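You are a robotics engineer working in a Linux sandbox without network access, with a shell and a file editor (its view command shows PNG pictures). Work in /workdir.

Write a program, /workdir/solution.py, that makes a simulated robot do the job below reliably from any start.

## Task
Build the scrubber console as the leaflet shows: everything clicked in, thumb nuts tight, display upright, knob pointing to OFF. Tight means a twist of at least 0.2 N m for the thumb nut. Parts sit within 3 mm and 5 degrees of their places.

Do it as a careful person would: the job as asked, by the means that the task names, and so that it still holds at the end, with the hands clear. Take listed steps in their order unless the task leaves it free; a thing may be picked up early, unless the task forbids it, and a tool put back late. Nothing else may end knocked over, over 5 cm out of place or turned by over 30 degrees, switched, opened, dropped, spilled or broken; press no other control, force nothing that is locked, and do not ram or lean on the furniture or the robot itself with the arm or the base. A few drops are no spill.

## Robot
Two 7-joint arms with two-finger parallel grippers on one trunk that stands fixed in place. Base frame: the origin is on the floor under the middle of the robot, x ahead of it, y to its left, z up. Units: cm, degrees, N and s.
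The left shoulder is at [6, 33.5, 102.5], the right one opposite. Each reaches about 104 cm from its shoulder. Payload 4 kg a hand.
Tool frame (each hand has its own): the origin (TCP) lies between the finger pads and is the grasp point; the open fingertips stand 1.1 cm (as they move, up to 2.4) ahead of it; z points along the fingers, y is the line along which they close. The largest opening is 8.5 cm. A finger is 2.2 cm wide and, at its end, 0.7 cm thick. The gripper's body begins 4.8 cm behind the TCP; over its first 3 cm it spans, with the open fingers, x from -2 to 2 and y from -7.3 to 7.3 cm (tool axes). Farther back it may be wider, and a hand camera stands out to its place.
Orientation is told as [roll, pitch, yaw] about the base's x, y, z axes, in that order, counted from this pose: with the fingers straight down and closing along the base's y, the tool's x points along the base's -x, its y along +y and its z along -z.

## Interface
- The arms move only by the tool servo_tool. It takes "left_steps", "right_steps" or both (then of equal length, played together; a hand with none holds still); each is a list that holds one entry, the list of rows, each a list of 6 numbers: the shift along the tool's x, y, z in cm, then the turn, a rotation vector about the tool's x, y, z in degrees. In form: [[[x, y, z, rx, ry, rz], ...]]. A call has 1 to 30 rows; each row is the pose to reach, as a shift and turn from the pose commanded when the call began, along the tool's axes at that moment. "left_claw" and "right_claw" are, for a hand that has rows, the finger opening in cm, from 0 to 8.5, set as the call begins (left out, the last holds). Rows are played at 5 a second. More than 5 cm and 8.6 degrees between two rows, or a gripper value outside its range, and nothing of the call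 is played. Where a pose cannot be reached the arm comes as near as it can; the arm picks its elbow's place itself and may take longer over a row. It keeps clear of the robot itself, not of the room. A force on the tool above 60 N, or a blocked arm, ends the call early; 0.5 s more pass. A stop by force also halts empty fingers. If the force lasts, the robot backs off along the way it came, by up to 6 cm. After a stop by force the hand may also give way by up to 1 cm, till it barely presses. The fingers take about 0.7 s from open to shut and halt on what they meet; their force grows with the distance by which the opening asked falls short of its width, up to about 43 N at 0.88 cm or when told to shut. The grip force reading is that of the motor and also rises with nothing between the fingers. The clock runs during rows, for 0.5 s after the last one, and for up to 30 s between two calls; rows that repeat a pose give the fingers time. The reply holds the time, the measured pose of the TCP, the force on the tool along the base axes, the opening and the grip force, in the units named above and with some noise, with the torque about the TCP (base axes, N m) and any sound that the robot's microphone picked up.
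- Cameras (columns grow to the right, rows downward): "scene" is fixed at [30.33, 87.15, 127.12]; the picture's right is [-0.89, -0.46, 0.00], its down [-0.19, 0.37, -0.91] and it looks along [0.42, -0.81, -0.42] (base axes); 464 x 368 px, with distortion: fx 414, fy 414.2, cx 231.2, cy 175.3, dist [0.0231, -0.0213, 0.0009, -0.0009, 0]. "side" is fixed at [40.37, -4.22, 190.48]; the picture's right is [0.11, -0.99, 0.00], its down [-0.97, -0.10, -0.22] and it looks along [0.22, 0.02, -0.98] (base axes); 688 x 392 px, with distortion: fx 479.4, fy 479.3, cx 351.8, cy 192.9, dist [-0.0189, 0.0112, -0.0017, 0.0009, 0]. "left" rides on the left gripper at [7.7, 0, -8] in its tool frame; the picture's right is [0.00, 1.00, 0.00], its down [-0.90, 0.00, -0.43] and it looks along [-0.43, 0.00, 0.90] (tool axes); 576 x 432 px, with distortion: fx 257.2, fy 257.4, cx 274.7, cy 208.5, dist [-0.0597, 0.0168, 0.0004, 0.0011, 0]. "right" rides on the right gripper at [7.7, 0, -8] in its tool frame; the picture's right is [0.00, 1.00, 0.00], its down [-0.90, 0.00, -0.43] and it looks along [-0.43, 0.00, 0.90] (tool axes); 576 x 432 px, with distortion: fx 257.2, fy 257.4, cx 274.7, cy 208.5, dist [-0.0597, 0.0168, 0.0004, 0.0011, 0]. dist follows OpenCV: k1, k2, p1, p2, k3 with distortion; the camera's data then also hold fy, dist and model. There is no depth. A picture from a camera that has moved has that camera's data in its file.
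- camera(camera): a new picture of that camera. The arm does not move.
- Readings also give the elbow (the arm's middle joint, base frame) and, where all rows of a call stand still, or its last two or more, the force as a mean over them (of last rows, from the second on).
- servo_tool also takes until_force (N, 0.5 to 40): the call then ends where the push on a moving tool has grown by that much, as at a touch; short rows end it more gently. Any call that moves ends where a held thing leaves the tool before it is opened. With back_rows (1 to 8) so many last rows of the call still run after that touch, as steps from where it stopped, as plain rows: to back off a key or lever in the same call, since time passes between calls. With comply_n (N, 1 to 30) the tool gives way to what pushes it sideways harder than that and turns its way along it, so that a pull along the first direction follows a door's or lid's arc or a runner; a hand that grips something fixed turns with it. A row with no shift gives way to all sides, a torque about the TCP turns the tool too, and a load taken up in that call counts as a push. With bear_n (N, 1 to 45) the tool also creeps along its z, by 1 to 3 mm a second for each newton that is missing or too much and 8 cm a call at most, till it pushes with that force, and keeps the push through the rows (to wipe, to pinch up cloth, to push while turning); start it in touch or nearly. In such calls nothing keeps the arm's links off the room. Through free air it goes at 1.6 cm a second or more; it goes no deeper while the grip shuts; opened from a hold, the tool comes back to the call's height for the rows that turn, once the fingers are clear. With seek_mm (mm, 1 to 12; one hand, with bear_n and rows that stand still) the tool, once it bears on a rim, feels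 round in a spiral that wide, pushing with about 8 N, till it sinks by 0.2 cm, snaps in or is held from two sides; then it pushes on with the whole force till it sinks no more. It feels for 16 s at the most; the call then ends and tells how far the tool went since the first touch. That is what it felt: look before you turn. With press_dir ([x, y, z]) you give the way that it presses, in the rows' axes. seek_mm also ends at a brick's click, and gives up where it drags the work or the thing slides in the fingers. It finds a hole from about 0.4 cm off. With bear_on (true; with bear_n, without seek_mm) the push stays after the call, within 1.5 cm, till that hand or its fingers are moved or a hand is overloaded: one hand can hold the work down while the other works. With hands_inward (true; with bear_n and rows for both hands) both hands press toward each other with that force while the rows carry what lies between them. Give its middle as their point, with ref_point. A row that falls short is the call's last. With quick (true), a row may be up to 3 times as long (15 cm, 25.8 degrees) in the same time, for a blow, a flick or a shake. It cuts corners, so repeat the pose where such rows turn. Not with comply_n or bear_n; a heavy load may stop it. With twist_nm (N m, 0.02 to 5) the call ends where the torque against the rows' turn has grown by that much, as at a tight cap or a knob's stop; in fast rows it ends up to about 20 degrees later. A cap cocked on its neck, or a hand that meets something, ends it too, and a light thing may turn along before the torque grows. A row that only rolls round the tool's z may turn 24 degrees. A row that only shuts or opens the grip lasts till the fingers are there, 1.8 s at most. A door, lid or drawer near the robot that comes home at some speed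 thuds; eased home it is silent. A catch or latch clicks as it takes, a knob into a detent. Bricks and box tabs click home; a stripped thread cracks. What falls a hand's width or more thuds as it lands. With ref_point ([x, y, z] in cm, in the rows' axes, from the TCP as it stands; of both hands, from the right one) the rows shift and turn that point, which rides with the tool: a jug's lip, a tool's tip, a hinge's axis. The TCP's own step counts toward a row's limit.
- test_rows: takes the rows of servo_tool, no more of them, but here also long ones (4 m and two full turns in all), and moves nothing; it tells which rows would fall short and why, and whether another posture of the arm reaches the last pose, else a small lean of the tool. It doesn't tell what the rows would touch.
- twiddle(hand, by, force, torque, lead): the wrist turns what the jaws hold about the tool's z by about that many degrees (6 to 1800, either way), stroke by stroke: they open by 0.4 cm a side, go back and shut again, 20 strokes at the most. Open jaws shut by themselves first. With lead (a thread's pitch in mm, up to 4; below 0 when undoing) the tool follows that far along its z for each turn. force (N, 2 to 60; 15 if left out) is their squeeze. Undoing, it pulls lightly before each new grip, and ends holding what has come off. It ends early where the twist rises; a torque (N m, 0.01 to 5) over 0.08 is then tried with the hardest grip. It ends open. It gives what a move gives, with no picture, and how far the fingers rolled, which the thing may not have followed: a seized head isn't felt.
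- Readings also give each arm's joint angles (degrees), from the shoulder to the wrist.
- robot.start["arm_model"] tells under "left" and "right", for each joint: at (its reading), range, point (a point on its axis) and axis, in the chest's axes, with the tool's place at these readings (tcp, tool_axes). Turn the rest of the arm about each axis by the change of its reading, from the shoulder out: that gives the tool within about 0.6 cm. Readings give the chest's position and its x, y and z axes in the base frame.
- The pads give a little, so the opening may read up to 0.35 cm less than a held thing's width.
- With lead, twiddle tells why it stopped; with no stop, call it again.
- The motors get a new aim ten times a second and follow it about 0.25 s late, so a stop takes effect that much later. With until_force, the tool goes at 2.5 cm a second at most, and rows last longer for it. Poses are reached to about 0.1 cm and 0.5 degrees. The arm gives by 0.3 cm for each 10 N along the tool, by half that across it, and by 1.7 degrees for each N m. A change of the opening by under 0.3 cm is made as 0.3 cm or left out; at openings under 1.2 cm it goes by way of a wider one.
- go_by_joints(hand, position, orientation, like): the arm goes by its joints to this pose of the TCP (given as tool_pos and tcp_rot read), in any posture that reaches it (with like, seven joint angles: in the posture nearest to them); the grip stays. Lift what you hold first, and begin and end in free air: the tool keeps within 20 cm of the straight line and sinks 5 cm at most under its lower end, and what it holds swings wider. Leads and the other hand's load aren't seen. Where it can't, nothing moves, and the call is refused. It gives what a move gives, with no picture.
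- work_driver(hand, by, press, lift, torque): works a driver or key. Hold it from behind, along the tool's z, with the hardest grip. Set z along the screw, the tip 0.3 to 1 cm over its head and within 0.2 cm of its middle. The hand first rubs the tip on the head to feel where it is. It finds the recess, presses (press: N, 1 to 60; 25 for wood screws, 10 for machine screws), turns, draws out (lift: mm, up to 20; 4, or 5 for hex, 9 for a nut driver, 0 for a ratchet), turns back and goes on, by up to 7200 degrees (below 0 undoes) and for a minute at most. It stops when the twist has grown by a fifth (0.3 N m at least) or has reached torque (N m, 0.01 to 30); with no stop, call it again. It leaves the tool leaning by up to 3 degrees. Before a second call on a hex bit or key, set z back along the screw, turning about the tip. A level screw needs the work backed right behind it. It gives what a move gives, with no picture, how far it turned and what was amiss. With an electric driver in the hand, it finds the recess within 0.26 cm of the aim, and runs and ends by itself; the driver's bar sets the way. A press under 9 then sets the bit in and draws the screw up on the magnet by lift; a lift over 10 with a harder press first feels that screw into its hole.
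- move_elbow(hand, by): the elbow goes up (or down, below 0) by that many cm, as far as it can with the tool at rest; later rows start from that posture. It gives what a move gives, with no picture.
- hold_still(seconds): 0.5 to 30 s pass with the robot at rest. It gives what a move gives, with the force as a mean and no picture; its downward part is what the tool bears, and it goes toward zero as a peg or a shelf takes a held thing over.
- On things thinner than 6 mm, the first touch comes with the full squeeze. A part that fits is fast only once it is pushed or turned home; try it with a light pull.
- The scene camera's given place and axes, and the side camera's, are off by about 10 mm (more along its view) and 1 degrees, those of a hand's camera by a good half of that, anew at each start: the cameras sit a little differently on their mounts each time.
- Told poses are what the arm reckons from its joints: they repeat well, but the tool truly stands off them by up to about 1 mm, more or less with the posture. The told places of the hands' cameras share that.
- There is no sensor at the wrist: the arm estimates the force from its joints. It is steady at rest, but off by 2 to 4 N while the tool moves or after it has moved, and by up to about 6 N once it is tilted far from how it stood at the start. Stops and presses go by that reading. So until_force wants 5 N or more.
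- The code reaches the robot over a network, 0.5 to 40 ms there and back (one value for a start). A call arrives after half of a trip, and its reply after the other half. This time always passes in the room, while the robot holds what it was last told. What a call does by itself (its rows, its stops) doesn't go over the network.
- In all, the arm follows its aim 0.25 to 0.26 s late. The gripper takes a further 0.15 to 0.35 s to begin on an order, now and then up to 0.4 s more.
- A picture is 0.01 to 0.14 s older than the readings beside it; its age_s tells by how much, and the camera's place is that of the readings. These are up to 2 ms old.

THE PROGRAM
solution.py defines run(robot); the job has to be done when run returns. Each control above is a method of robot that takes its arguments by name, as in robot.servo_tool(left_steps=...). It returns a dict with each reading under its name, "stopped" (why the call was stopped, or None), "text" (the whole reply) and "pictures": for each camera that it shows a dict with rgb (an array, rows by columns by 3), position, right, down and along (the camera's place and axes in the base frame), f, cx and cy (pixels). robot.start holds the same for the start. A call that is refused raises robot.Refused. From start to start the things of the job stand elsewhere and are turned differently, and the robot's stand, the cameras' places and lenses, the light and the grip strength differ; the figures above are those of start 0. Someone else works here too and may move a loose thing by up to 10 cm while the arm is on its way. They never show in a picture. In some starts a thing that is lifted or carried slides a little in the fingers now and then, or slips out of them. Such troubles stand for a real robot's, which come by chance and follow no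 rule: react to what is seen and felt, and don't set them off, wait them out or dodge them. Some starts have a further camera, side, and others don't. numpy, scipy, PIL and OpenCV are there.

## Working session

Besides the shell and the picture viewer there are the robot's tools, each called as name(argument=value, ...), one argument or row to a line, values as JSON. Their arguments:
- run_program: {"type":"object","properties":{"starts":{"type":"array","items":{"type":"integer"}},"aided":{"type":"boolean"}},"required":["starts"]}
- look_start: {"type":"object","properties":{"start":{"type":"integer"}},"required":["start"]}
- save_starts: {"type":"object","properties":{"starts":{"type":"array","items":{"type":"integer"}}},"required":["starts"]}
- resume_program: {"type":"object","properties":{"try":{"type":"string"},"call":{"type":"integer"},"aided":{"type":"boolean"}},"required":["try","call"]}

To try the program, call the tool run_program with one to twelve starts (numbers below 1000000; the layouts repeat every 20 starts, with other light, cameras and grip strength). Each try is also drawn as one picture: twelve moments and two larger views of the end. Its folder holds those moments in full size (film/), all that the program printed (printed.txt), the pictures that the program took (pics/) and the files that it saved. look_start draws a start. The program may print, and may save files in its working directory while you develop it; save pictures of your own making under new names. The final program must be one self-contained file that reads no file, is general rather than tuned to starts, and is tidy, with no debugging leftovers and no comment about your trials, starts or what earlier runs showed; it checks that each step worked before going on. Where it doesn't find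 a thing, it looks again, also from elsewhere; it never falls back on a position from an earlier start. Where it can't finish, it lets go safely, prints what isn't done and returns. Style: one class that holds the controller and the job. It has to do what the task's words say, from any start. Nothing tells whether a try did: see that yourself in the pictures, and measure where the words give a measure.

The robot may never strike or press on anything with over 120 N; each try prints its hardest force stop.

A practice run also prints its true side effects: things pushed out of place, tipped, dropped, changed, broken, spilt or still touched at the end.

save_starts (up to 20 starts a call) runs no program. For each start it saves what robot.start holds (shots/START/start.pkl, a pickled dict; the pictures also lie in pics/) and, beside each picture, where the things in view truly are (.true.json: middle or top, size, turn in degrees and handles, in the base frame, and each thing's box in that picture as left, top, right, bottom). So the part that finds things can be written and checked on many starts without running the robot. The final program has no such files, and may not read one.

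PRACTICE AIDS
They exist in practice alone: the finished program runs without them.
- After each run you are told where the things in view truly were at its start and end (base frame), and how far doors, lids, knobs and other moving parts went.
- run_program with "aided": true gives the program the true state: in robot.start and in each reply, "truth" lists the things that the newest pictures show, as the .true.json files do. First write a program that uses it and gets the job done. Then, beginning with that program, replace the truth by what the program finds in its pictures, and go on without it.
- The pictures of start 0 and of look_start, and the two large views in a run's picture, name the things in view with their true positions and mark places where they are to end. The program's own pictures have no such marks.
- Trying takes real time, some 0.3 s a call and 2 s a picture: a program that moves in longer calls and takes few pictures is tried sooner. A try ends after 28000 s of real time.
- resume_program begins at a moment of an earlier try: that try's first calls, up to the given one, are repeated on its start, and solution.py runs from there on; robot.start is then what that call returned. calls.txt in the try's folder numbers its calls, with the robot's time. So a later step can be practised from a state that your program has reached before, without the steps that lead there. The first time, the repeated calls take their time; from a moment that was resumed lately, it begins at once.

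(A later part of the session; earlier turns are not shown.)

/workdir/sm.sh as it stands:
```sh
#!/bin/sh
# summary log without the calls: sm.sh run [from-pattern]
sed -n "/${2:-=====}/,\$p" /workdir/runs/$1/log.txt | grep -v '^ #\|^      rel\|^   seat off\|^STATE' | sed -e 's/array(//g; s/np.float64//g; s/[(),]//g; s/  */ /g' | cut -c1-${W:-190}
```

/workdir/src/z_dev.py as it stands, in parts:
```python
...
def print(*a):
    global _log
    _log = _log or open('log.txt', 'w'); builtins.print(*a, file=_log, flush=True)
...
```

run_program(
  starts=[2000,2001,2002,2003,2004,2005,2006,2007,2008,2009,2010,2011],
  aided=true,
)

```text
start 2000: the program ran to its end; ended at 1115 s after 595 calls; force stops 0; side effects: none; picture: runs/043_start2000/film.png
truly, at the start (base frame, cm): relay board middle [84.4, -31.6, 75.2], turned -108.0 degrees; console fascia middle [77.4, 34.1, 75.0], turned -108.0 degrees; plug-in relay middle [58.2, 11.8, 75.3], turned -110.0 degrees; plug-in relay middle [62.4, 19.4, 75.3], turned -74.0 degrees; cartridge fuse middle [61.6, 34.6, 75.2], turned -82.0 degrees; cartridge fuse middle [56.6, 32.0, 75.2], turned -100.0 degrees; cartridge fuse middle [56.9, 23.7, 75.2], turned -105.0 degrees; thumb nut middle [67.5, -18.5, 74.7], turned -119.0 degrees; thumb nut middle [54.8, -24.8, 74.7], turned -101.0 degrees; push button middle [60.7, -29.9, 75.2], turned -128.0 degrees; push button middle [61.4, -23.1, 75.2], turned -99.0 degrees; push button middle [71.8, -38.3, 75.2], turned -51.0 degrees; signal lens middle [62.5, -16.1, 75.3], turned -98.0 degrees; signal lens middle [53.9, -7.2, 75.3], turned -64.0 degrees; stop button middle [70.8, -29.5, 76.0], turned -82.0 degrees; hour display middle [57.0, 1.8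, 75.0], turned -76.0 degrees
truly, at the end (base frame, cm): relay board middle [76.0, -0.1, 77.1], turned -90.0 degrees; console fascia middle [76.0, 0.0, 81.0], turned -90.0 degrees; plug-in relay middle [78.0, 5.3, 77.7], turned -90.0 degrees; plug-in relay middle [73.8, 5.3, 77.7], turned -90.0 degrees; cartridge fuse middle [79.1, -5.1, 77.6], turned -89.0 degrees; cartridge fuse middle [76.0, -5.1, 77.6], turned -89.0 degrees; cartridge fuse middle [72.9, -5.1, 77.6], turned -90.0 degrees; thumb nut middle [76.8, 11.2, 81.9], turned -158.0 degrees; thumb nut middle [76.7, -11.4, 81.9], turned 57.0 degrees; push button middle [71.5, 9.2, 80.6], turned 169.0 degrees; push button middle [71.5, 4.6, 80.6], turned -78.0 degrees; push button middle [71.5, -4.6, 80.6], turned -31.0 degrees; signal lens middle [81.4, 8.0, 80.7], turned -77.0 degrees; signal lens middle [81.4, -8.0, 80.7], turned -74.0 degrees; stop button middle [75.2, 0.0, 81.8], turned -51.0 degrees; hour display middle [81.0, 0.0, 80.6], turned -90.0 degrees

start 2001: the program ran to its end; ended at 2209 s after 1086 calls; force stops 1, the hardest at 60 N; side effects: wj co button blue on the floor; picture: runs/043_start2001/film.png
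truly, at the start (base frame, cm): relay board middle [84.8, -27.2, 75.2], turned -82.0 degrees; console fascia middle [78.6, 34.2, 75.0], turned -112.0 degrees; plug-in relay middle [60.0, 12.4, 75.3], turned -81.0 degrees; plug-in relay middle [59.7, 18.3, 75.3], turned -96.0 degrees; cartridge fuse middle [56.7, 27.0, 75.2], turned -74.0 degrees; cartridge fuse middle [61.2, 41.9, 75.2], turned -92.0 degrees; cartridge fuse middle [55.6, 22.6, 75.2], turned -83.0 degrees; thumb nut middle [74.0, -28.7, 74.7], turned -85.0 degrees; thumb nut middle [73.7, -21.1, 74.7], turned -102.0 degrees; push button middle [54.4, -28.2, 75.2], turned -121.0 degrees; push button middle [64.1, -25.6, 75.2], turned -107.0 degrees; push button middle [57.9, -38.0, 75.2], turned -65.0 degrees; signal lens middle [54.9, -13.8, 75.3], turned -65.0 degrees; signal lens middle [62.3, -18.6, 75.3], turned -99.0 degrees; stop button middle [66.2, -37.1, 76.0], turned -94.0 degrees; hour display middle [56.7, 3.2, 75.0], turned -112.0 degrees
truly, at the end (base frame, cm): relay board middle [75.9, 0.0, 77.1], turned -90.0 degrees; console fascia middle [75.9, 0.0, 81.0], turned -90.0 degrees; plug-in relay middle [78.1, 5.4, 77.7], turned -90.0 degrees; plug-in relay middle [73.9, 5.4, 77.7], turned -90.0 degrees; cartridge fuse middle [79.0, -5.0, 77.6], turned -90.0 degrees; cartridge fuse middle [75.0, 11.1, 76.3], turned -95.0 degrees; cartridge fuse middle [72.8, -5.0, 77.6], turned -90.0 degrees; thumb nut middle [76.7, -11.3, 81.9], turned -65.0 degrees; thumb nut middle [76.8, 11.3, 81.9], turned -82.0 degrees; push button middle [71.4, 9.2, 80.6], turned -100.0 degrees; push button middle [49.2, -11.0, 1.4], turned -62.0 degrees; push button middle [71.4, -4.6, 80.6], turned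 -44.0 degrees; signal lens middle [81.3, 8.0, 80.7], turned -56.0 degrees; signal lens middle [81.3, -8.0, 80.7], turned -89.0 degrees; stop button middle [66.2, -37.1, 76.0], turned -94.0 degrees; hour display middle [80.9, 0.0, 80.6], turned -90.0 degrees

start 2002: the program ran to its end; ended at 1154 s after 632 calls; force stops 0; side effects: wj co lamp purple on the floor; picture: runs/043_start2002/film.png
truly, at the start (base frame, cm): relay board middle [88.0, -31.3, 75.2], turned -65.0 degrees; console fascia middle [72.9, 35.6, 75.0], turned -91.0 degrees; plug-in relay middle [59.2, 14.0, 75.3], turned -102.0 degrees; plug-in relay middle [54.0, 8.3, 75.3], turned -91.0 degrees; cartridge fuse middle [54.7, 25.7, 75.2], turned -95.0 degrees; cartridge fuse middle [55.3, 30.3, 75.2], turned -64.0 degrees; cartridge fuse middle [55.4, 20.6, 75.2], turned -61.0 degrees; thumb nut middle [75.2, -24.6, 74.7], turned -92.0 degrees; thumb nut middle [65.2, -28.2, 74.7], turned -61.0 degrees; push button middle [54.7, -23.8, 75.2], turned -124.0 degrees; push button middle [63.0, -22.9, 75.2], turned -58.0 degrees; push button middle [60.9, -37.0, 75.2], turned -66.0 degrees; signal lens middle [55.9, -14.8, 75.3], turned -111.0 degrees; signal lens middle [63.4, -10.9, 75.3], turned -98.0 degrees; stop button middle [74.6, -39.6, 76.0], turned -70.0 degrees; hour display middle [60.3, 1.6, 75.0], turned -68.0 degrees
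truly, at the end (base frame, cm): relay board middle [76.0, 0.0, 77.1], turned -90.0 degrees; console fascia middle [76.0, 0.0, 81.0], turned -90.0 degrees; plug-in relay middle [78.1, 5.4, 77.7], turned -90.0 degrees; plug-in relay middle [73.9, 5.4, 77.7], turned -91.0 degrees; cartridge fuse middle [79.1, -5.0, 77.6], turned -90.0 degrees; cartridge fuse middle [76.0, -5.0, 77.6], turned -89.0 degrees; cartridge fuse middle [72.9, -5.0, 77.6], turned -90.0 degrees; thumb nut middle [76.8, -11.3, 81.9], turned -81.0 degrees; thumb nut middle [76.8, 11.3, 81.9], turned -41.0 degrees; push button middle [71.5, 9.2, 80.6], turned -85.0 degrees; push button middle [71.5, 4.6, 80.6], turned -38.0 degrees; push button middle [71.5, -4.6, 80.6], turned -134.0 degrees; signal lens middle [81.4, 8.0, 80.7], turned -92.0 degrees; signal lens middle [63.3, 22.4, 1.1], turned 38.0 degrees; stop button middle [75.2, 0.0, 81.8], turned -54.0 degrees; hour display middle [81.0, 0.0, 80.6], turned -90.0 degrees

start 2003: the program ran to its end; ended at 1304 s after 669 calls; force stops 0; side effects: none; picture: runs/043_start2003/film.png
truly, at the start (base frame, cm): relay board middle [82.8, -29.7, 75.2], turned -79.0 degrees; console fascia middle [80.9, 33.8, 75.0], turned -103.0 degrees; plug-in relay middle [60.2, 11.2, 75.3], turned -96.0 degrees; plug-in relay middle [62.0, 18.6, 75.3], turned -96.0 degrees; cartridge fuse middle [63.1, 30.7, 75.2], turned -100.0 degrees; cartridge fuse middle [65.5, 44.5, 75.2], turned -122.0 degrees; cartridge fuse middle [55.6, 26.9, 75.2], turned -55.0 degrees; thumb nut middle [65.7, -22.2, 74.7], turned -56.0 degrees; thumb nut middle [67.0, -30.0, 74.7], turned -68.0 degrees; push button middle [54.2, -21.8, 75.2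], turned -68.0 degrees; push button middle [53.4, -14.6, 75.2], turned -84.0 degrees; push button middle [60.6, -35.6, 75.2], turned -121.0 degrees; signal lens middle [60.0, -17.0, 75.3], turned -64.0 degrees; signal lens middle [52.7, -2.9, 75.3], turned -87.0 degrees; stop button middle [70.4, -42.4, 76.0], turned -109.0 degrees; hour display middle [60.2, -0.4, 75.0], turned -92.0 degrees
truly, at the end (base frame, cm): relay board middle [75.9, 0.0, 77.1], turned -90.0 degrees; console fascia middle [75.9, 0.0, 81.0], turned -90.0 degrees; plug-in relay middle [73.9, 5.4, 77.7], turned -90.0 degrees; plug-in relay middle [78.1, 5.4, 77.7], turned -91.0 degrees; cartridge fuse middle [79.0, -5.0, 77.6], turned -90.0 degrees; cartridge fuse middle [75.9, -5.0, 77.6], turned -90.0 degrees; cartridge fuse middle [72.8, -5.0, 77.6], turned -90.0 degrees; thumb nut middle [76.7, -11.3, 81.9], turned -46.0 degrees; thumb nut middle [76.8, 11.3, 81.9], turned 130.0 degrees; push button middle [71.4, 9.2, 80.6], turned -90.0 degrees; push button middle [71.4, 4.6, 80.6], turned 54.0 degrees; push button middle [71.4, -4.6, 80.6], turned -103.0 degrees; signal lens middle [81.3, 8.0, 80.7], turned -44.0 degrees; signal lens middle [81.3, -8.0, 80.7], turned -98.0 degrees; stop button middle [75.1, 0.0, 81.8], turned -84.0 degrees; hour display middle [80.9, 0.0, 80.6], turned -90.0 degrees

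start 2004: the program ran to its end; ended at 1264 s after 686 calls; force stops 0; side effects: none; picture: runs/043_start2004/film.png
truly, at the start (base frame, cm): relay board middle [84.0, -29.9, 75.2], turned -75.0 degrees; console fascia middle [75.3, 36.1, 75.0], turned -92.0 degrees; plug-in relay middle [59.0, 12.3, 75.3], turned -106.0 degrees; plug-in relay middle [57.9, 18.2, 75.3], turned -105.0 degrees; cartridge fuse middle [56.0, 27.4, 75.2], turned -103.0 degrees; cartridge fuse middle [55.4, 31.5, 75.2], turned -49.0 degrees; cartridge fuse middle [60.2, 30.8, 75.2], turned -93.0 degrees; thumb nut middle [66.0, -19.1, 74.7], turned -58.0 degrees; thumb nut middle [67.7, -27.8, 74.7], turned -82.0 degrees; push button middle [60.9, -30.8, 75.2], turned -96.0 degrees; push button middle [63.1, -25.0, 75.2], turned -92.0 degrees; push button middle [71.2, -33.6, 75.2], turned -100.0 degrees; signal lens middle [55.0, -15.5, 75.3], turned -117.0 degrees; signal lens middle [56.5, -4.4, 75.3], turned -89.0 degrees; stop button middle [68.5, -41.6, 76.0], turned -78.0 degrees; hour display middle [57.3, 3.4, 75.0], turned -58.0 degrees
truly, at the end (base frame, cm): relay board middle [76.0, 0.1, 77.1], turned -90.0 degrees; console fascia middle [76.0, 0.0, 81.0], turned -90.0 degrees; plug-in relay middle [73.8, 5.4, 77.7], turned -90.0 degrees; plug-in relay middle [78.0, 5.5, 77.7], turned -90.0 degrees; cartridge fuse middle [79.1, -4.9, 77.6], turned -90.0 degrees; cartridge fuse middle [76.0, -4.9, 77.6], turned -90.0 degrees; cartridge fuse middle [72.9, -5.0, 77.6], turned 90.0 degrees; thumb nut middle [76.8, 11.3, 81.9], turned -49.0 degrees; thumb nut middle [76.7, -11.3, 81.9], turned -66.0 degrees; push button middle [71.5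, 9.2, 80.6], turned -57.0 degrees; push button middle [71.5, 4.6, 80.6], turned -71.0 degrees; push button middle [71.5, -4.5, 81.5], turned -66.0 degrees; signal lens middle [81.4, 8.0, 80.7], turned -87.0 degrees; signal lens middle [81.4, -8.0, 80.7], turned 84.0 degrees; stop button middle [75.2, 0.0, 81.8], turned -38.0 degrees; hour display middle [81.0, 0.0, 80.6], turned -90.0 degrees

start 2005: the program ran to its end; ended at 1281 s after 671 calls; force stops 0; side effects: none; picture: runs/043_start2005/film.png
truly, at the start (base frame, cm): relay board middle [82.1, -33.7, 75.2], turned -110.0 degrees; console fascia middle [76.9, 32.4, 75.0], turned -104.0 degrees; plug-in relay middle [60.7, 12.9, 75.3], turned -79.0 degrees; plug-in relay middle [55.6, 18.1, 75.3], turned -100.0 degrees; cartridge fuse middle [61.9, 34.6, 75.2], turned -100.0 degrees; cartridge fuse middle [62.9, 30.4, 75.2], turned -91.0 degrees; cartridge fuse middle [61.5, 24.7, 75.2], turned -122.0 degrees; thumb nut middle [69.3, -19.2, 74.7], turned -110.0 degrees; thumb nut middle [71.4, -25.2, 74.7], turned -80.0 degrees; push button middle [55.0, -25.7, 75.2], turned -86.0 degrees; push button middle [61.3, -26.2, 75.2], turned -58.0 degrees; push button middle [54.5, -33.8, 75.2], turned -123.0 degrees; signal lens middle [56.6, -16.2, 75.3], turned -85.0 degrees; signal lens middle [59.6, -7.7, 75.3], turned -114.0 degrees; stop button middle [69.2, -38.5, 76.0], turned -58.0 degrees; hour display middle [57.5, 1.2, 75.0], turned -95.0 degrees
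truly, at the end (base frame, cm): relay board middle [76.0, -0.1, 77.1], turned -90.0 degrees; console fascia middle [76.0, 0.0, 81.0], turned -90.0 degrees; plug-in relay middle [73.9, 5.3, 77.7], turned -89.0 degrees; plug-in relay middle [78.1, 5.3, 77.7], turned -90.0 degrees; cartridge fuse middle [76.0, -5.1, 77.6], turned -90.0 degrees; cartridge fuse middle [72.9, -5.1, 77.6], turned -90.0 degrees; thumb nut middle [76.7, -11.3, 81.9], turned -101.0 degrees; thumb nut middle [76.8, 11.3, 81.9], turned -60.0 degrees; push button middle [71.4, 9.1, 80.6], turned -56.0 degrees; push button middle [71.4, 4.5, 80.6], turned -38.0 degrees; push button middle [71.5, -4.7, 80.6], turned -103.0 degrees; signal lens middle [81.3, 8.0, 80.7], turned -65.0 degrees; signal lens middle [81.4, -8.0, 80.7], turned -124.0 degrees; stop button middle [75.2, 0.0, 81.8], turned -28.0 degrees; hour display middle [81.0, 0.0, 80.6], turned -90.0 degrees; water knob middle [71.5, -9.3, 81.7], turned -90.0 degrees

start 2006: the program ran to its end; ended at 1084 s after 571 calls; force stops 0; side effects: none; picture: runs/043_start2006/film.png
truly, at the start (base frame, cm): relay board middle [82.1, -29.3, 75.2], turned -125.0 degrees; console fascia middle [73.1, 33.8, 75.0], turned -87.0 degrees; plug-in relay middle [57.8, 9.8, 75.3], turned -88.0 degrees; plug-in relay middle [56.1, 20.6, 75.3], turned -105.0 degrees; cartridge fuse middle [59.1, 32.4, 75.2], turned -69.0 degrees; cartridge fuse middle [58.4, 39.3, 75.2], turned -90.0 degrees; cartridge fuse middle [63.4, 16.0, 75.2], turned -82.0 degrees; thumb nut middle [65.7, -21.5, 74.7], turned -81.0 degrees; thumb nut middle [64.9, -31.0, 74.7], turned -96.0 degrees; push button middle [57.1, -30.8, 75.2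], turned -76.0 degrees; push button middle [58.7, -25.1, 75.2], turned -87.0 degrees; push button middle [55.4, -37.5, 75.2], turned -88.0 degrees; signal lens middle [61.6, -17.0, 75.3], turned -91.0 degrees; signal lens middle [55.1, -4.1, 75.3], turned -94.0 degrees; stop button middle [66.3, -38.1, 76.0], turned -88.0 degrees; hour display middle [60.6, -1.9, 75.0], turned -82.0 degrees
truly, at the end (base frame, cm): relay board middle [76.0, 0.0, 77.1], turned -90.0 degrees; console fascia middle [76.0, 0.0, 81.0], turned -90.0 degrees; plug-in relay middle [73.9, 5.4, 77.7], turned -90.0 degrees; plug-in relay middle [78.1, 5.4, 77.7], turned -90.0 degrees; cartridge fuse middle [79.1, -5.0, 77.6], turned -90.0 degrees; cartridge fuse middle [76.0, -5.0, 77.6], turned 90.0 degrees; cartridge fuse middle [72.9, -5.0, 77.6], turned -90.0 degrees; thumb nut middle [76.8, 11.3, 81.9], turned -47.0 degrees; thumb nut middle [76.7, -11.3, 81.9], turned -75.0 degrees; push button middle [71.5, 9.2, 80.6], turned -36.0 degrees; push button middle [71.5, 4.6, 80.6], turned -67.0 degrees; push button middle [71.5, -4.6, 80.6], turned -42.0 degrees; signal lens middle [81.4, 8.0, 80.7], turned -121.0 degrees; signal lens middle [81.4, -8.0, 80.7], turned -104.0 degrees; stop button middle [75.2, 0.0, 81.8], turned -57.0 degrees; hour display middle [81.0, 0.0, 80.6], turned -90.0 degrees

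start 2007: the program ran to its end; ended at 1147 s after 599 calls; force stops 0; side effects: none; picture: runs/043_start2007/film.png
truly, at the start (base frame, cm): relay board middle [82.9, -29.4, 75.2], turned -102.0 degrees; console fascia middle [74.9, 33.1, 75.0], turned -86.0 degrees; plug-in relay middle [60.2, 10.3, 75.3], turned -97.0 degrees; plug-in relay middle [61.9, 20.7, 75.3], turned -95.0 degrees; cartridge fuse middle [62.1, 29.9, 75.2], turned -96.0 degrees; cartridge fuse middle [53.5, 35.6, 75.2], turned -81.0 degrees; cartridge fuse middle [55.3, 18.1, 75.2], turned -90.0 degrees; thumb nut middle [72.9, -27.5, 74.7], turned -87.0 degrees; thumb nut middle [67.4, -18.9, 74.7], turned -100.0 degrees; push button middle [66.2, -30.4, 75.2], turned -89.0 degrees; push button middle [60.8, -27.7, 75.2], turned -115.0 degrees; push button middle [63.6, -36.7, 75.2], turned -54.0 degrees; signal lens middle [55.6, -8.3, 75.3], turned -88.0 degrees; signal lens middle [61.8, -1.1, 75.3], turned -108.0 degrees; stop button middle [70.8, -40.1, 76.0], turned -118.0 degrees; hour display middle [56.4, 1.6, 75.0], turned -94.0 degrees
truly, at the end (base frame, cm): relay board middle [75.9, 0.0, 77.1], turned -90.0 degrees; console fascia middle [75.9, -0.1, 81.0], turned -90.0 degrees; plug-in relay middle [78.0, 5.4, 77.7], turned -90.0 degrees; plug-in relay middle [73.8, 5.4, 77.7], turned -90.0 degrees; cartridge fuse middle [79.0, -5.0, 77.6], turned 90.0 degrees; cartridge fuse middle [75.9, -5.0, 77.6], turned -90.0 degrees; cartridge fuse middle [72.8, -5.0, 77.6], turned -90.0 degrees; thumb nut middle [76.8, 11.2, 81.9], turned -67.0 degrees; thumb nut middle [76.7, -11.4, 81.9], turned 4.0 degrees; push button middle [71.4, 9.1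, 80.6], turned -38.0 degrees; push button middle [71.4, 4.5, 80.6], turned -35.0 degrees; push button middle [71.4, -4.7, 80.6], turned -34.0 degrees; signal lens middle [81.3, 7.9, 80.7], turned -67.0 degrees; signal lens middle [81.3, -8.1, 80.7], turned -118.0 degrees; stop button middle [75.1, -0.1, 81.8], turned 25.0 degrees; hour display middle [80.9, -0.1, 80.6], turned -90.0 degrees

start 2008: the program ran to its end; ended at 1167 s after 610 calls; force stops 0; side effects: wj co button green on the floor; wj co lamp purple on the floor; picture: runs/043_start2008/film.png
truly, at the start (base frame, cm): relay board middle [81.3, -31.8, 75.2], turned -104.0 degrees; console fascia middle [79.1, 34.5, 75.0], turned -71.0 degrees; plug-in relay middle [59.9, 13.4, 75.3], turned -85.0 degrees; plug-in relay middle [54.6, 14.7, 75.3], turned -86.0 degrees; cartridge fuse middle [59.9, 32.6, 75.2], turned -56.0 degrees; cartridge fuse middle [64.1, 29.2, 75.2], turned -106.0 degrees; cartridge fuse middle [64.2, 22.8, 75.2], turned -56.0 degrees; thumb nut middle [65.8, -19.9, 74.7], turned -98.0 degrees; thumb nut middle [65.5, -30.9, 74.7], turned -69.0 degrees; push button middle [54.8, -19.0, 75.2], turned -118.0 degrees; push button middle [60.3, -29.3, 75.2], turned -65.0 degrees; push button middle [58.6, -36.5, 75.2], turned -75.0 degrees; signal lens middle [70.2, -20.8, 75.3], turned -75.0 degrees; signal lens middle [57.0, -8.9, 75.3], turned -85.0 degrees; stop button middle [68.4, -39.8, 76.0], turned -63.0 degrees; hour display middle [59.8, 2.8, 75.0], turned -104.0 degrees
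truly, at the end (base frame, cm): relay board middle [76.0, -0.1, 77.1], turned -90.0 degrees; console fascia middle [75.9, 0.0, 81.0], turned -90.0 degrees; plug-in relay middle [73.9, 5.3, 77.7], turned 90.0 degrees; plug-in relay middle [78.1, 5.3, 77.7], turned -90.0 degrees; cartridge fuse middle [79.1, -5.1, 77.6], turned -90.0 degrees; cartridge fuse middle [76.0, -5.1, 77.6], turned -90.0 degrees; cartridge fuse middle [72.9, -5.1, 77.6], turned -90.0 degrees; thumb nut middle [76.8, 11.2, 81.9], turned -78.0 degrees; thumb nut middle [76.8, -11.4, 81.9], turned -50.0 degrees; push button middle [26.5, -6.4, 1.2], turned 33.0 degrees; push button middle [71.4, 4.6, 80.6], turned -24.0 degrees; push button middle [71.4, -4.6, 80.6], turned -56.0 degrees; signal lens middle [81.3, 8.0, 80.7], turned -56.0 degrees; signal lens middle [40.7, -3.0, 1.4], turned -32.0 degrees; stop button middle [75.1, 0.0, 81.8], turned -27.0 degrees; hour display middle [80.9, 0.0, 80.6], turned -90.0 degrees

start 2009: the program ran to its end; ended at 1124 s after 608 calls; force stops 0; side effects: none; picture: runs/043_start2009/film.png
truly, at the start (base frame, cm): relay board middle [80.1, -31.9, 75.2], turned -114.0 degrees; console fascia middle [74.5, 31.2, 75.0], turned -83.0 degrees; plug-in relay middle [55.5, 10.9, 75.3], turned -49.0 degrees; plug-in relay middle [60.6, 20.9, 75.3], turned -91.0 degrees; cartridge fuse middle [53.2, 24.3, 75.2], turned -62.0 degrees; cartridge fuse middle [54.7, 36.6, 75.2], turned -74.0 degrees; cartridge fuse middle [58.4, 27.4, 75.2], turned -99.0 degrees; thumb nut middle [65.0, -26.0, 74.7], turned -104.0 degrees; thumb nut middle [67.3, -33.1, 74.7], turned -100.0 degrees; push button middle [55.0, -24.9, 75.2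], turned -83.0 degrees; push button middle [53.6, -19.6, 75.2], turned -98.0 degrees; push button middle [60.4, -35.5, 75.2], turned -84.0 degrees; signal lens middle [69.2, -18.6, 75.3], turned -97.0 degrees; signal lens middle [61.7, -17.6, 75.3], turned -83.0 degrees; stop button middle [66.5, -42.4, 76.0], turned -103.0 degrees; hour display middle [60.1, -1.1, 75.0], turned -56.0 degrees
truly, at the end (base frame, cm): relay board middle [76.0, 0.0, 77.1], turned -90.0 degrees; console fascia middle [76.0, 0.0, 81.0], turned -90.0 degrees; plug-in relay middle [78.1, 5.4, 77.7], turned 90.0 degrees; plug-in relay middle [73.9, 5.4, 77.7], turned -91.0 degrees; cartridge fuse middle [79.1, -5.0, 77.6], turned -90.0 degrees; cartridge fuse middle [76.0, -5.0, 77.6], turned -90.0 degrees; cartridge fuse middle [72.9, -5.0, 77.6], turned 90.0 degrees; thumb nut middle [76.8, -11.3, 81.9], turned -94.0 degrees; thumb nut middle [76.8, 11.3, 81.9], turned -70.0 degrees; push button middle [71.5, 9.2, 80.6], turned -58.0 degrees; push button middle [71.5, 4.6, 80.6], turned -88.0 degrees; push button middle [71.4, -4.6, 80.6], turned -63.0 degrees; signal lens middle [81.4, 8.0, 80.7], turned -57.0 degrees; signal lens middle [81.3, -8.0, 80.7], turned -83.0 degrees; stop button middle [75.2, 0.0, 81.8], turned -63.0 degrees; hour display middle [81.0, 0.0, 80.6], turned -90.0 degrees

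start 2010: the program ran to its end; ended at 1284 s after 690 calls; force stops 0; side effects: none; picture: runs/043_start2010/film.png
truly, at the start (base frame, cm): relay board middle [82.2, -34.4, 75.2], turned -73.0 degrees; console fascia middle [74.6, 34.8, 75.0], turned -81.0 degrees; plug-in relay middle [54.6, 8.2, 75.3], turned -86.0 degrees; plug-in relay middle [62.0, 10.8, 75.3], turned -113.0 degrees; cartridge fuse middle [54.6, 32.0, 75.2], turned -87.0 degrees; cartridge fuse middle [54.9, 39.1, 75.2], turned -123.0 degrees; cartridge fuse middle [58.0, 23.8, 75.2], turned -76.0 degrees; thumb nut middle [77.5, -20.2, 74.7], turned -67.0 degrees; thumb nut middle [65.8, -23.6, 74.7], turned -99.0 degrees; push button middle [55.3, -29.4, 75.2], turned -94.0 degrees; push button middle [59.9, -23.9, 75.2], turned -82.0 degrees; push button middle [58.3, -36.5, 75.2], turned -98.0 degrees; signal lens middle [58.9, -18.6, 75.3], turned -120.0 degrees; signal lens middle [59.1, -11.9, 75.3], turned -84.0 degrees; stop button middle [68.4, -36.8, 76.0], turned -97.0 degrees; hour display middle [60.1, -0.4, 75.0], turned -89.0 degrees
truly, at the end (base frame, cm): relay board middle [76.0, 0.0, 77.1], turned -90.0 degrees; console fascia middle [76.0, 0.1, 81.0], turned -90.0 degrees; plug-in relay middle [78.0, 5.5, 77.7], turned -90.0 degrees; plug-in relay middle [73.8, 5.4, 77.7], turned -90.0 degrees; cartridge fuse middle [79.1, -4.9, 77.6], turned -90.0 degrees; cartridge fuse middle [76.0, -4.9, 77.6], turned -90.0 degrees; cartridge fuse middle [72.9, -5.0, 77.6], turned -90.0 degrees; thumb nut middle [76.8, 11.3, 81.9], turned -65.0 degrees; thumb nut middle [76.8, -11.3, 81.9], turned -89.0 degrees; push button middle [71.5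, 9.3, 80.6], turned -44.0 degrees; push button middle [71.5, 4.7, 80.6], turned -62.0 degrees; push button middle [71.5, -4.5, 80.6], turned -78.0 degrees; signal lens middle [81.4, 8.1, 80.7], turned -100.0 degrees; signal lens middle [81.4, -7.9, 80.7], turned -84.0 degrees; stop button middle [75.2, 0.1, 81.8], turned -52.0 degrees; hour display middle [81.0, 0.1, 80.6], turned -90.0 degrees

start 2011: the program ran to its end; ended at 950 s after 522 calls; force stops 0; side effects: none; picture: runs/043_start2011/film.png
truly, at the start (base frame, cm): relay board middle [85.8, -29.0, 75.2], turned -81.0 degrees; console fascia middle [80.2, 35.8, 75.0], turned -111.0 degrees; plug-in relay middle [61.2, 8.8, 75.3], turned -106.0 degrees; plug-in relay middle [56.0, 14.1, 75.3], turned -71.0 degrees; cartridge fuse middle [56.3, 26.2, 75.2], turned -70.0 degrees; cartridge fuse middle [64.0, 33.9, 75.2], turned -80.0 degrees; cartridge fuse middle [64.4, 20.9, 75.2], turned -89.0 degrees; thumb nut middle [74.4, -22.3, 74.7], turned -67.0 degrees; thumb nut middle [69.8, -29.3, 74.7], turned -115.0 degrees; push button middle [53.7, -25.8, 75.2], turned -89.0 degrees; push button middle [54.9, -17.3, 75.2], turned -52.0 degrees; push button middle [73.9, -41.5, 75.2], turned -55.0 degrees; signal lens middle [67.2, -22.3, 75.3], turned -74.0 degrees; signal lens middle [61.1, -17.4, 75.3], turned -60.0 degrees; stop button middle [74.7, -34.9, 76.0], turned -99.0 degrees; hour display middle [55.9, -3.2, 75.0], turned -93.0 degrees
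truly, at the end (base frame, cm): relay board middle [76.0, -0.1, 77.1], turned -90.0 degrees; console fascia middle [75.9, 0.0, 81.0], turned -90.0 degrees; plug-in relay middle [73.9, 5.3, 77.7], turned -90.0 degrees; plug-in relay middle [78.1, 5.3, 77.7], turned -90.0 degrees; cartridge fuse middle [79.1, -5.1, 77.6], turned -90.0 degrees; cartridge fuse middle [76.0, -5.1, 77.6], turned -89.0 degrees; cartridge fuse middle [72.9, -5.1, 77.6], turned -90.0 degrees; thumb nut middle [76.7, -11.4, 81.9], turned -57.0 degrees; thumb nut middle [76.8, 11.2, 81.9], turned -85.0 degrees; push button middle [71.4, 9.2, 80.6], turned -59.0 degrees; push button middle [71.4, 4.6, 80.6], turned 36.0 degrees; push button middle [71.4, -4.6, 80.6], turned 51.0 degrees; signal lens middle [81.3, 8.0, 80.7], turned -55.0 degrees; signal lens middle [81.3, -8.0, 80.7], turned -116.0 degrees; stop button middle [75.1, 0.0, 81.8], turned -69.0 degrees; hour display middle [80.9, 0.0, 80.6], turned -90.0 degrees
```

```bash
cd /workdir; for s in 2001 2002 2004 2008; do echo "-- $s"; ./sm.sh 043_start$s | grep -E "^The |^Not|DROPPED|DRAG|ABORT|FAILED|UNWIND|TIMEOUT" | cut -c1-110; done;  awk '/^===== white button/{c=1} /^===== blue/{c=0} c==1' runs/043_start2004/log.txt | grep -v "^STATE" | sed -e 's/array(//g; s/M\[[^]]*\]//; s/  */ /g' | cut -c1-150 | tail -22
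```

```text
-- 2001
DROPPED relay from [59.81 18.31 74. ] at [70.81 8.27 81.16]
The relay: dropped on purpose.
DRAG relay left [70.71 10.49 81.73] head 0 tilt 25 way [ 2.2 -0. 0. ]
DROPPED red fuse from [61.19 41.94 74. ] at [71.86 8.26 80.71]
The red fuse: dropped on purpose.
DRAG red fuse left [71.59 10.47 80.07] head -90 tilt 10 way [ 2.2 -0. 0. ]
DRAG red fuse left [73.66 11.08 80.15] head -90 tilt 25 way [ 2.2 -0. 0. ]
DRAG red fuse left [75.33 10.44 80.07] head -60 tilt 10 way [-2.2 0. -0. ]
DRAG red fuse left [75.33 10.46 80.07] head -60 tilt 10 way [-2.2 0. -0. ]
DRAG red fuse left [75. 10.38 80.07] head -90 tilt 10 way [-2.2 0. -0. ]
DRAG red fuse left [75. 10.34 80.07] head -90 tilt 10 way [-2.2 0. -0. ]
DRAG red fuse left [75.35 10.46 80.07] head -60 tilt 10 way [-2.2 0. -0. ]
DRAG red fuse left [75.02 10.36 80.07] head -90 tilt 10 way [-2.2 0. -0. ]
DRAG red fuse left [75.3 10.43 80.07] head -60 tilt 10 way [-2.2 0. -0. ]
DRAG red fuse left [75. 10.31 80.07] head -90 tilt 10 way [-2.2 0. -0. ]
The red fuse: it is not where it was seen.
DRAG red fuse left [75.33 10.44 80.07] head -60 tilt 10 way [-2.2 0. -0. ]
DRAG red fuse left [75.3 10.44 80.07] head -60 tilt 10 way [-2.2 0. -0. ]
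DRAG red fuse left [75.64 10.99 80.07] head 0 tilt 10 way [-2.2 0. -0. ]
DRAG red fuse left [75. 10.35 80.07] head -90 tilt 10 way [-2.2 0. -0. ]
DRAG red fuse left [75.67 11. 80.07] head 0 tilt 10 way [-2.2 0. -0. ]
DRAG red fuse left [75.31 10.46 80.07] head -60 tilt 10 way [-2.2 0. -0. ]
DRAG red fuse left [74.67 11.65 80.05] head -60 tilt 40 way [-2.2 0. -0. ]
DRAG red fuse left [75. 11.78 80.05] head -90 tilt 40 way [-2.2 0. -0. ]
DRAG red fuse left [74.99 10.32 80.07] head -90 tilt 10 way [-2.2 0. -0. ]
DRAG red fuse left [75.65 11. 80.07] head 0 tilt 10 way [-2.2 0. -0. ]
The red fuse: it is not where it was seen.
DRAG red fuse left [75.02 10.31 80.07] head -90 tilt 10 way [-2.2 0. -0. ]
DRAG red fuse right [74.99 10.94 80.15] head 60 tilt 25 way [-2.2 0. -0. ]
DRAG red fuse left [75.25 10.46 80.07] head -60 tilt 10 way [-2.2 0. -0. ]
DRAG red fuse left [75.02 11.79 80.05] head -90 tilt 40 way [-2.2 0. -0. ]
DRAG red fuse left [74.66 11.67 80.05] head -60 tilt 40 way [-2.2 0. -0. ]
DRAG red fuse left [75.69 11.04 80.07] head 0 tilt 10 way [-2.2 0. -0. ]
DRAG red fuse right [74.63 10.42 80.05] head 60 tilt 40 way [-2.2 0. -0. ]
DRAG red fuse left [75.27 10.5 80.07] head -60 tilt 10 way [-2.2 0. -0. ]
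DRAG red fuse left [75.06 11.83 80.05] head -90 tilt 40 way [-2.2 0. -0. ]
DRAG red fuse left [75.02 11.82 80.05] head -90 tilt 40 way [-2.2 0. -0. ]
The red fuse: it is not where it was seen.
DRAG red fuse left [74.69 11.66 80.05] head -60 tilt 40 way [-2.2 0. -0. ]
DRAG red fuse left [75.6 10.68 80.07] head -30 tilt 10 way [-2.2 0. -0. ]
DRAG red fuse left [75.02 10.33 80.07] head -90 tilt 10 way [-2.2 0. -0. ]
DRAG red fuse left [75.7 11. 80.07] head 0 tilt 10 way [-2.2 0. -0. ]
DRAG red fuse left [75.56 10.65 80.07] head -30 tilt 10 way [-2.2 0. -0. ]
DRAG red fuse right [74.67 10.42 80.05] head 60 tilt 40 way [-2.2 0. -0. ]
DRAG red fuse left [75.31 10.53 80.07] head -60 tilt 10 way [-2.2 0. -0. ]
DRAG red fuse left [74.67 11.69 80.05] head -60 tilt 40 way [-2.2 0. -0. ]
DRAG red fuse left [75.06 11.83 80.05] head -90 tilt 40 way [-2.2 0. -0. ]
DRAG red fuse right [74.68 10.45 80.05] head 60 tilt 40 way [-2.2 0. -0. ]
The red fuse: it is not where it was seen.
DRAG red fuse left [74.63 11.76 80.05] head -60 tilt 40 way [-2.2 0. -0. ]
DRAG red fuse left [75.33 10.51 80.07] head -60 tilt 10 way [-2.2 0. -0. ]
DRAG red fuse right [75.02 11.03 80.15] head 30 tilt 25 way [-2.2 0. -0. ]
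DRAG red fuse left [75.02 10.43 80.07] head -90 tilt 10 way [-2.2 0. -0. ]
DRAG red fuse left [75.03 11.81 80.05] head -90 tilt 40 way [-2.2 0. -0. ]
DRAG red fuse left [75.7 11.06 80.07] head 0 tilt 10 way [-2.2 0. -0. ]
DRAG red fuse right [74.68 10.43 80.05] head 60 tilt 40 way [-2.2 0. -0. ]
DRAG red fuse left [74.68 11.75 80.05] head -60 tilt 40 way [-2.2 0. -0. ]
DRAG red fuse left [74.32 11.08 80.05] head 0 tilt 40 way [-2.2 0. -0. ]
DRAG red fuse left [75.07 10.43 80.07] head -90 tilt 10 way [-2.2 0. -0. ]
The red fuse: it is not where it was seen.
FAILED red fuse
DROPPED fascia from [78.69 34.25 74. ] at [78.43 30.2 81.06]
The fascia: dropped on purpose.
DROPPED orange lens from [ 55.04 -13.79 74. ] at [ 58.29 -11.03 77.2 ]
The orange lens: dropped on purpose.
DROPPED blue button from [ 64.1 -25.62 74. ] at [70.37 0.55 82.89]
The blue button: dropped on purpose.
ABORT it is not found
FAILED blue button
TIMEOUT
-- 2002
DROPPED relay from [59.37 13.94 74. ] at [64.07 11.78 79.47]
The relay: dropped on purpose.
DROPPED purple lens from [ 63.48 -10.79 74. ] at [77.75 -8.55 83.27]
The purple lens: dropped on purpose.
ABORT it is not found
FAILED purple lens
DROPPED display from [60.48 1.5 74. ] at [75.06 0.48 83.12]
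The display: dropped on purpose.
DROPPED white button from [ 60.88 -36.97 74. ] at [ 67.54 -16.71 80.64]
The white button: dropped on purpose.
DROPPED stop button from [ 74.67 -39.48 74. ] at [ 74.92 -16.59 80.84]
The stop button: dropped on purpose.
The stop button: it has slipped out of the fingers.
-- 2004
DROPPED board from [ 84.72 -37.96 74. ] at [ 78.36 -10.52 82.77]
The board: dropped on purpose.
DROPPED relay from [57.91 18.16 74. ] at [62.91 14.96 77.8 ]
The relay: dropped on purpose.
DROPPED yellow fuse from [60.21 30.7 74. ] at [71.47 -1.1 81.16]
The yellow fuse: dropped on purpose.
The yellow fuse: it has slipped out of the fingers.
UNWIND right [51.5 67.1 66.8 62.9 119.5 -61.9 -175.3]
DROPPED nut from [ 67.6 -27.72 74. ] at [ 71.28 -21.12 77.2 ]
The nut: dropped on purpose.
DROPPED purple lens from [56.42 -4.35 74. ] at [67.86 -5.98 81.76]
The purple lens: dropped on purpose.
UNWIND right [-21.5 61.1 48.5 86.7 101.5 -88.0 -35.9]
UNWIND right [30.8 67.2 49.9 36.9 129.2 -68.2 -161.9]
The white button: it has slipped out of the fingers.
The white button: the right hand was stopped on its way: out of reach.
The white button: the right hand was stopped on its way: out of reach.
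UNWIND right [-59.4 56.4 -93.1 142.0 -79.5 -63.4 86.6]
The white button: the right hand was stopped on its way: out of reach.
The white button: the right hand was stopped on its way: out of reach.
UNWIND right [-59.2 56.3 -92.7 142.0 -79.3 -63.3 86.4]
The white button: the right hand was stopped on its way: out of reach.
FAILED white button
-- 2008
DROPPED board from [ 81.26 -31.8 74. ] at [ 78.09 -12.71 82.78]
The board: dropped on purpose.
DROPPED relay from [59.88 13.39 74. ] at [64.31 10.92 79.46]
The relay: dropped on purpose.
DROPPED purple lens from [57.05 -8.82 74. ] at [67.18 -8.51 81.77]
The purple lens: dropped on purpose.
ABORT it is not found
FAILED purple lens
DROPPED green button from [ 54.81 -18.96 74. ] at [63.71 -4.03 80.15]
The green button: dropped on purpose.
ABORT it is not found
FAILED green button
DROPPED knob from [ 61.27 -41.98 74. ] at [ 61.76 -40.04 77.21]
The knob: dropped on purpose.
The knob: it has slipped out of the fingers.
UNWIND right [23.3 53.4 20.7 57.2 147.5 -63.3 -118.6]
 #540 987.8 r 9r {'claw': 8.5} -> [44.27, -21.18, 81.36] F[1.3, -0.4, -0.8] w8.51 
 #542 991.9 r 10r {'claw': 8.5} -> [44.23, -35.07, 86.14] F[3.3, -0.4, -1.6] w8.51 ['right hand out of reach, approached as far as the arm can: row 7 
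The white button: the right hand was stopped on its way: out of reach.
 #543 992.8 r 2r {} -> [44.24, -35.09, 87.48] F[1.6, 0.9, -1.3] w8.51 
 #544 996.2 r 14r {'claw': 8.5} -> [71.59, -0.92, 88.44] F[1.0, 0.6, -1.1] w8.51 
 #546 999.1 r 12r {'claw': 8.5} -> [49.7, -28.09, 83.42] F[4.5, 0.3, -2.2] w8.51 
 #548 1001.6 r 9r {'claw': 8.5} -> [44.33, -21.11, 81.36] F[3.3, 0.3, -1.5] w8.51 
 #550 1007.5 r 10r {'claw': 8.5} -> [44.47, -35.1, 83.48] F[2.5, -0.3, -0.7] w8.51 ['right hand out of reach, approached as far as the arm can: row 8 
The white button: the right hand was stopped on its way: out of reach.
 #551 1008.8 r 4r {} -> [44.47, -35.05, 87.5] F[1.7, 0.3, -3.8] w8.51 
UNWIND right [-59.2, 56.3, -92.7, 142.0, -79.3, -63.3, 86.4]
 #552 1009.7 r 2r {} -> [44.46, -35.09, 89.95] F[2.0, 0.7, -3.8] w8.51 
 #553 1010.8 r 3r {} -> [44.46, -35.07, 95.98] F[2.5, -1.5, -2.1] w8.51 
 #554 1011.9 r 3r {} -> [44.4, -35.1, 102.0] F[1.4, 0.6, -2.6] w8.51 
 #555 1019.8 r 1r {'position': [49.99, -39.95, 101.99], 'orientation': [-0.1, -0.1, -179.9], 'like': [-30.7, 23.4, -31.8, 85.8, 12.5, 74.5, -2.2]} -> 
 #556 1023.3 r 15r {'claw': 8.5} -> [71.55, -0.96, 88.22] F[1.6, -0.7, -2.1] w8.51 
 #558 1026.3 r 12r {'claw': 8.5} -> [49.68, -28.11, 83.41] F[3.0, -1.6, -2.9] w8.51 
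 #560 1029.5 r 9r {'claw': 8.5} -> [44.24, -21.05, 81.42] F[2.4, -1.0, -1.9] w8.51 
 #562 1033.1 r 10r {'claw': 8.5} -> [44.33, -35.12, 86.25] F[2.7, -0.2, -1.3] w8.51 ['right hand out of reach, approached as far as the arm can: row 7
The white button: the right hand was stopped on its way: out of reach.
 #563 1034.0 r 2r {} -> [44.3, -35.11, 87.53] F[2.0, -1.5, -2.7] w8.51 
FAILED white button
```

```bash
cd /workdir && cat > t_out.py <<'E'
import glob,re,numpy as np,collections
R=[]
for f in sorted(glob.glob('runs/0[234]*/log.txt')):
    if int(f[5:8])<26 or 32<=int(f[5:8])<=41: continue
    L=open(f).read().split('\n'); kind=None
    for i,l in enumerate(L):
        if l.startswith('====='): kind=l[6:]; first=True
        real='slipped out' in l and l.startswith('The')
        if l.startswith('DROPPED') or real:
            if real:
                j=max(k for k in range(i) if 'left the tool' in L[k] or (L[k].startswith(' #') and k<i-2)); p=np.array(re.search(r'-> \[(.*?)\]',L[j])[1].split(','),float)-(0,0,3)
            else: p=np.array(re.search(r'at \[(.*?)\]',l)[1].split(),float)
            end=next((k for k in range(i,len(L)) if L[k].startswith('=====')),len(L))
            lost=any(x.startswith(('ABORT','FAILED')) for x in L[i:end])
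            st=next((x for x in L[i:end] if x.startswith('study') and float(re.search(r'fit \[(.*?)\]',x)[1].split(',')[-1])>0.62),None)
            t=st and re.search(r'true \[\(\[(.*?)\], (.*?), (\d+)',st)
            d=t and round(float(np.linalg.norm(np.array(t[1].split(','),float)[:2]-p[:2])))
            zone='console' if abs(p[0]-76)<8 and abs(p[1])<13 else 'high' if p[2]>78.8 else 'low'
            R.append((kind.split()[-1] if kind!='stop button' else 'stop',zone,real,lost,d,t and int(t[3])))
for k in sorted({r[:2] for r in R}):
    S=[r for r in R if r[:2]==k]
    print(k,len(S),'real',sum(r[2] for r in S),'lost',sum(r[3] for r in S),'(real',sum(r[3] and r[2] for r in S),') dist',' '.join(f"{r[4]}{'*' if r[2] else ''}" for r in S if r[4] is not None))
E
python t_out.py
```

```text
Traceback (most recent call last):
  File "/workdir/t_out.py", line 15, in <module>
    st=next((x for x in L[i:end] if x.startswith('study') and float(re.search(r'fit \[(.*?)\]',x)[1].split(',')[-1])>0.62),None)
  File "/workdir/t_out.py", line 15, in <genexpr>
    st=next((x for x in L[i:end] if x.startswith('study') and float(re.search(r'fit \[(.*?)\]',x)[1].split(',')[-1])>0.62),None)
                                                              ~~~~~^^^^^^^^^^^^^^^^^^^^^^^^^^^^^^^^^^^^^^^^^^^^^^^^^
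ValueError: could not convert string to float: ''
```

```bash
cd /workdir && sed -i "s/\[1\].split(',')\[-1\])>0.62/[1].split(',')[-1] or 0)>0.62/" t_out.py && python t_out.py
```

```text
('board', 'console') 8 real 2 lost 0 (real 0 ) dist 0* 1 0* 3 5 7
('board', 'high') 7 real 1 lost 0 (real 0 ) dist 2 2 3* 2
('board', 'low') 1 real 0 lost 0 (real 0 ) dist 
('button', 'console') 6 real 2 lost 4 (real 2 ) dist 1 0* 1
('button', 'high') 13 real 2 lost 2 (real 0 ) dist 17 7 14 3* 7 14 2* 9 16 16 3 19
('button', 'low') 11 real 1 lost 2 (real 0 ) dist 6 2 3 1 10 5 10* 1 1 6 3
('display', 'console') 4 real 0 lost 1 (real 0 ) dist 19 13 12
('display', 'high') 3 real 0 lost 1 (real 0 ) dist 4 11
('display', 'low') 3 real 0 lost 1 (real 0 ) dist 31 3 3
('fascia', 'console') 4 real 1 lost 0 (real 0 ) dist 0 1 0 4*
('fascia', 'high') 9 real 1 lost 0 (real 0 ) dist 2 2* 2 1 1 1 1 1 1
('fascia', 'low') 3 real 2 lost 0 (real 0 ) dist 0 5* 0*
('fuse', 'console') 9 real 0 lost 1 (real 0 ) dist 3 2 4 0 3 0 0 2 20
('fuse', 'high') 12 real 3 lost 2 (real 0 ) dist 6 3 1 3 1 16 6 4* 0* 1 11 1*
('fuse', 'low') 17 real 5 lost 1 (real 0 ) dist 0 1 2* 4* 0 2 5 1 5 1 0 0 4* 0 5* 5* 4
('knob', 'console') 3 real 1 lost 0 (real 0 ) dist 
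('knob', 'high') 5 real 1 lost 0 (real 0 ) dist 
('knob', 'low') 8 real 2 lost 0 (real 0 ) dist 
('lens', 'console') 10 real 0 lost 2 (real 0 ) dist 10 1 0 13 1 6 3 8
('lens', 'high') 7 real 0 lost 3 (real 0 ) dist 15 14 4 4 5
('lens', 'low') 3 real 0 lost 1 (real 0 ) dist 7 2 9
('nut', 'console') 5 real 1 lost 0 (real 0 ) dist 0 1 0 0 9*
('nut', 'high') 9 real 2 lost 0 (real 0 ) dist 44 2 3 3* 5 4 8 6 2*
('nut', 'low') 5 real 2 lost 0 (real 0 ) dist 0 0* 0* 1 0
('relay', 'console') 10 real 0 lost 4 (real 0 ) dist 14 15 2 1 3 0
('relay', 'high') 8 real 1 lost 2 (real 0 ) dist 0 5 10 6* 10 3 2
('relay', 'low') 5 real 2 lost 1 (real 1 ) dist 1 4*
('stop', 'console') 3 real 0 lost 0 (real 0 ) dist 14 0 1
('stop', 'high') 3 real 1 lost 0 (real 0 ) dist 7 6* 2
('stop', 'low') 8 real 1 lost 0 (real 0 ) dist 0 1 13 0 2* 9 2 1
```

```bash
cd /workdir && python - <<'E'
s=open('t_out.py').read().replace("            R.append(","            if lost: print(f[5:-8],kind,p,real,[x[:30] for x in L[i:end] if x.startswith(('ABORT','FAILED'))][0],[re.sub(r'.* true ','',x)[:36] for x in L[i:end] if x.startswith('susp')][:1])\n            R.append(").split("for k in sorted({")[0]
exec(s)
E
```

```text
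026_start12 relay [68.14  8.53 81.16] False FAILED relay ['[([54.6, 7.0, 75.4], 56.0, 90), ([59']
026_start12 relay [61.36 43.4  77.95] True FAILED relay []
026_start12 yellow fuse [67.32 17.28 79.99] False FAILED yellow fuse ['[([57.8, 31.9, 75.2], -63.0, 0), ([6']
026_start18 relay [63.42 10.15 79.47] False FAILED relay ['[([56.5, 10.4, 75.3], -102.0, 0), ([']
026_start18 yellow fuse [63.58  7.45 78.57] False FAILED yellow fuse ['[([59.0, 19.2, 75.2], -95.0, 0), ([6']
026_start18 purple lens [72.15 -8.67 82.  ] False ABORT it is out of reach ['[([54.3, -7.7, 75.3], -107.0, 0), ([']
026_start18 display [60.64  1.17 77.28] False ABORT it is out of reach ['[([63.8, 1.6, 75.0], -83.0, 0)] 0.4s']
026_start2 relay [64.06  7.06 79.55] False FAILED relay []
026_start2 yellow fuse [65.91  5.08 81.17] False FAILED yellow fuse ['[([54.7, 25.7, 75.3], -95.0, 0), ([5']
026_start2 white button [ 66.14 -21.01  77.65] False FAILED white button ['[([54.7, -23.8, 75.2], -124.0, 0), (']
026_start3 relay [74.06  6.55 81.17] False FAILED relay []
026_start3 purple lens [63.61 -4.75 78.75] False FAILED purple lens ['[([60.1, -17.0, 75.3], -64.0, 0), ([']
026_start3 white button [ 61.97 -31.75  77.2 ] False FAILED white button ['[([54.2, -21.8, 75.2], -68.0, 0), ([']
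029_start21 blue button [68.65 -7.48 83.12] False ABORT it is not found ['[([54.4, -28.2, 75.2], -121.0, 0), (']
029_start24 purple lens [64.73 -5.58 81.78] False ABORT it is out of reach ['[([55.0, -15.5, 75.3], -117.0, 0), (']
029_start25 display [64.48  0.92 81.18] False ABORT it is out of reach []
030_start34 white button [71.34 -4.65 83.04] True ABORT it is out of reach []
030_start40 relay [70.26  7.99 81.17] False ABORT it is out of reach ['[([70.6, 10.4, 76.6], -177.0, 90), (']
030_start40 purple lens [63.63 -7.6  78.89] False ABORT it is not found ['[([62.5, -16.1, 75.3], -98.0, 0), ([']
030_start40 white button [ 71.69 -21.57  79.25] False ABORT it is out of reach []
030_start43 relay [69.95  7.94 81.16] False ABORT it is out of reach ['[([70.3, 10.6, 76.6], 105.0, 90), ([']
030_start43 display [69.46 -0.11 82.39] False ABORT it is out of reach []
043_start2001 red fuse [71.86  8.26 80.71] False FAILED red fuse ['[([56.7, 27.0, 75.2], -74.0, 0), ([7']
043_start2001 blue button [70.37  0.55 82.89] False ABORT it is not found ['[([54.4, -28.2, 75.2], -121.0, 0), (']
043_start2002 purple lens [77.75 -8.55 83.27] False ABORT it is not found ['[([55.9, -14.8, 75.3], -111.0, 0), (']
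043_start2004 white button [71.2  -4.59 82.55] True FAILED white button []
043_start2008 purple lens [67.18 -8.51 81.77] False ABORT it is not found ['[([70.2, -20.8, 75.3], -75.0, 0), ([']
043_start2008 green button [63.71 -4.03 80.15] False ABORT it is not found ['[([26.5, -6.4, 1.2], 33.0, 180), ([7']
```

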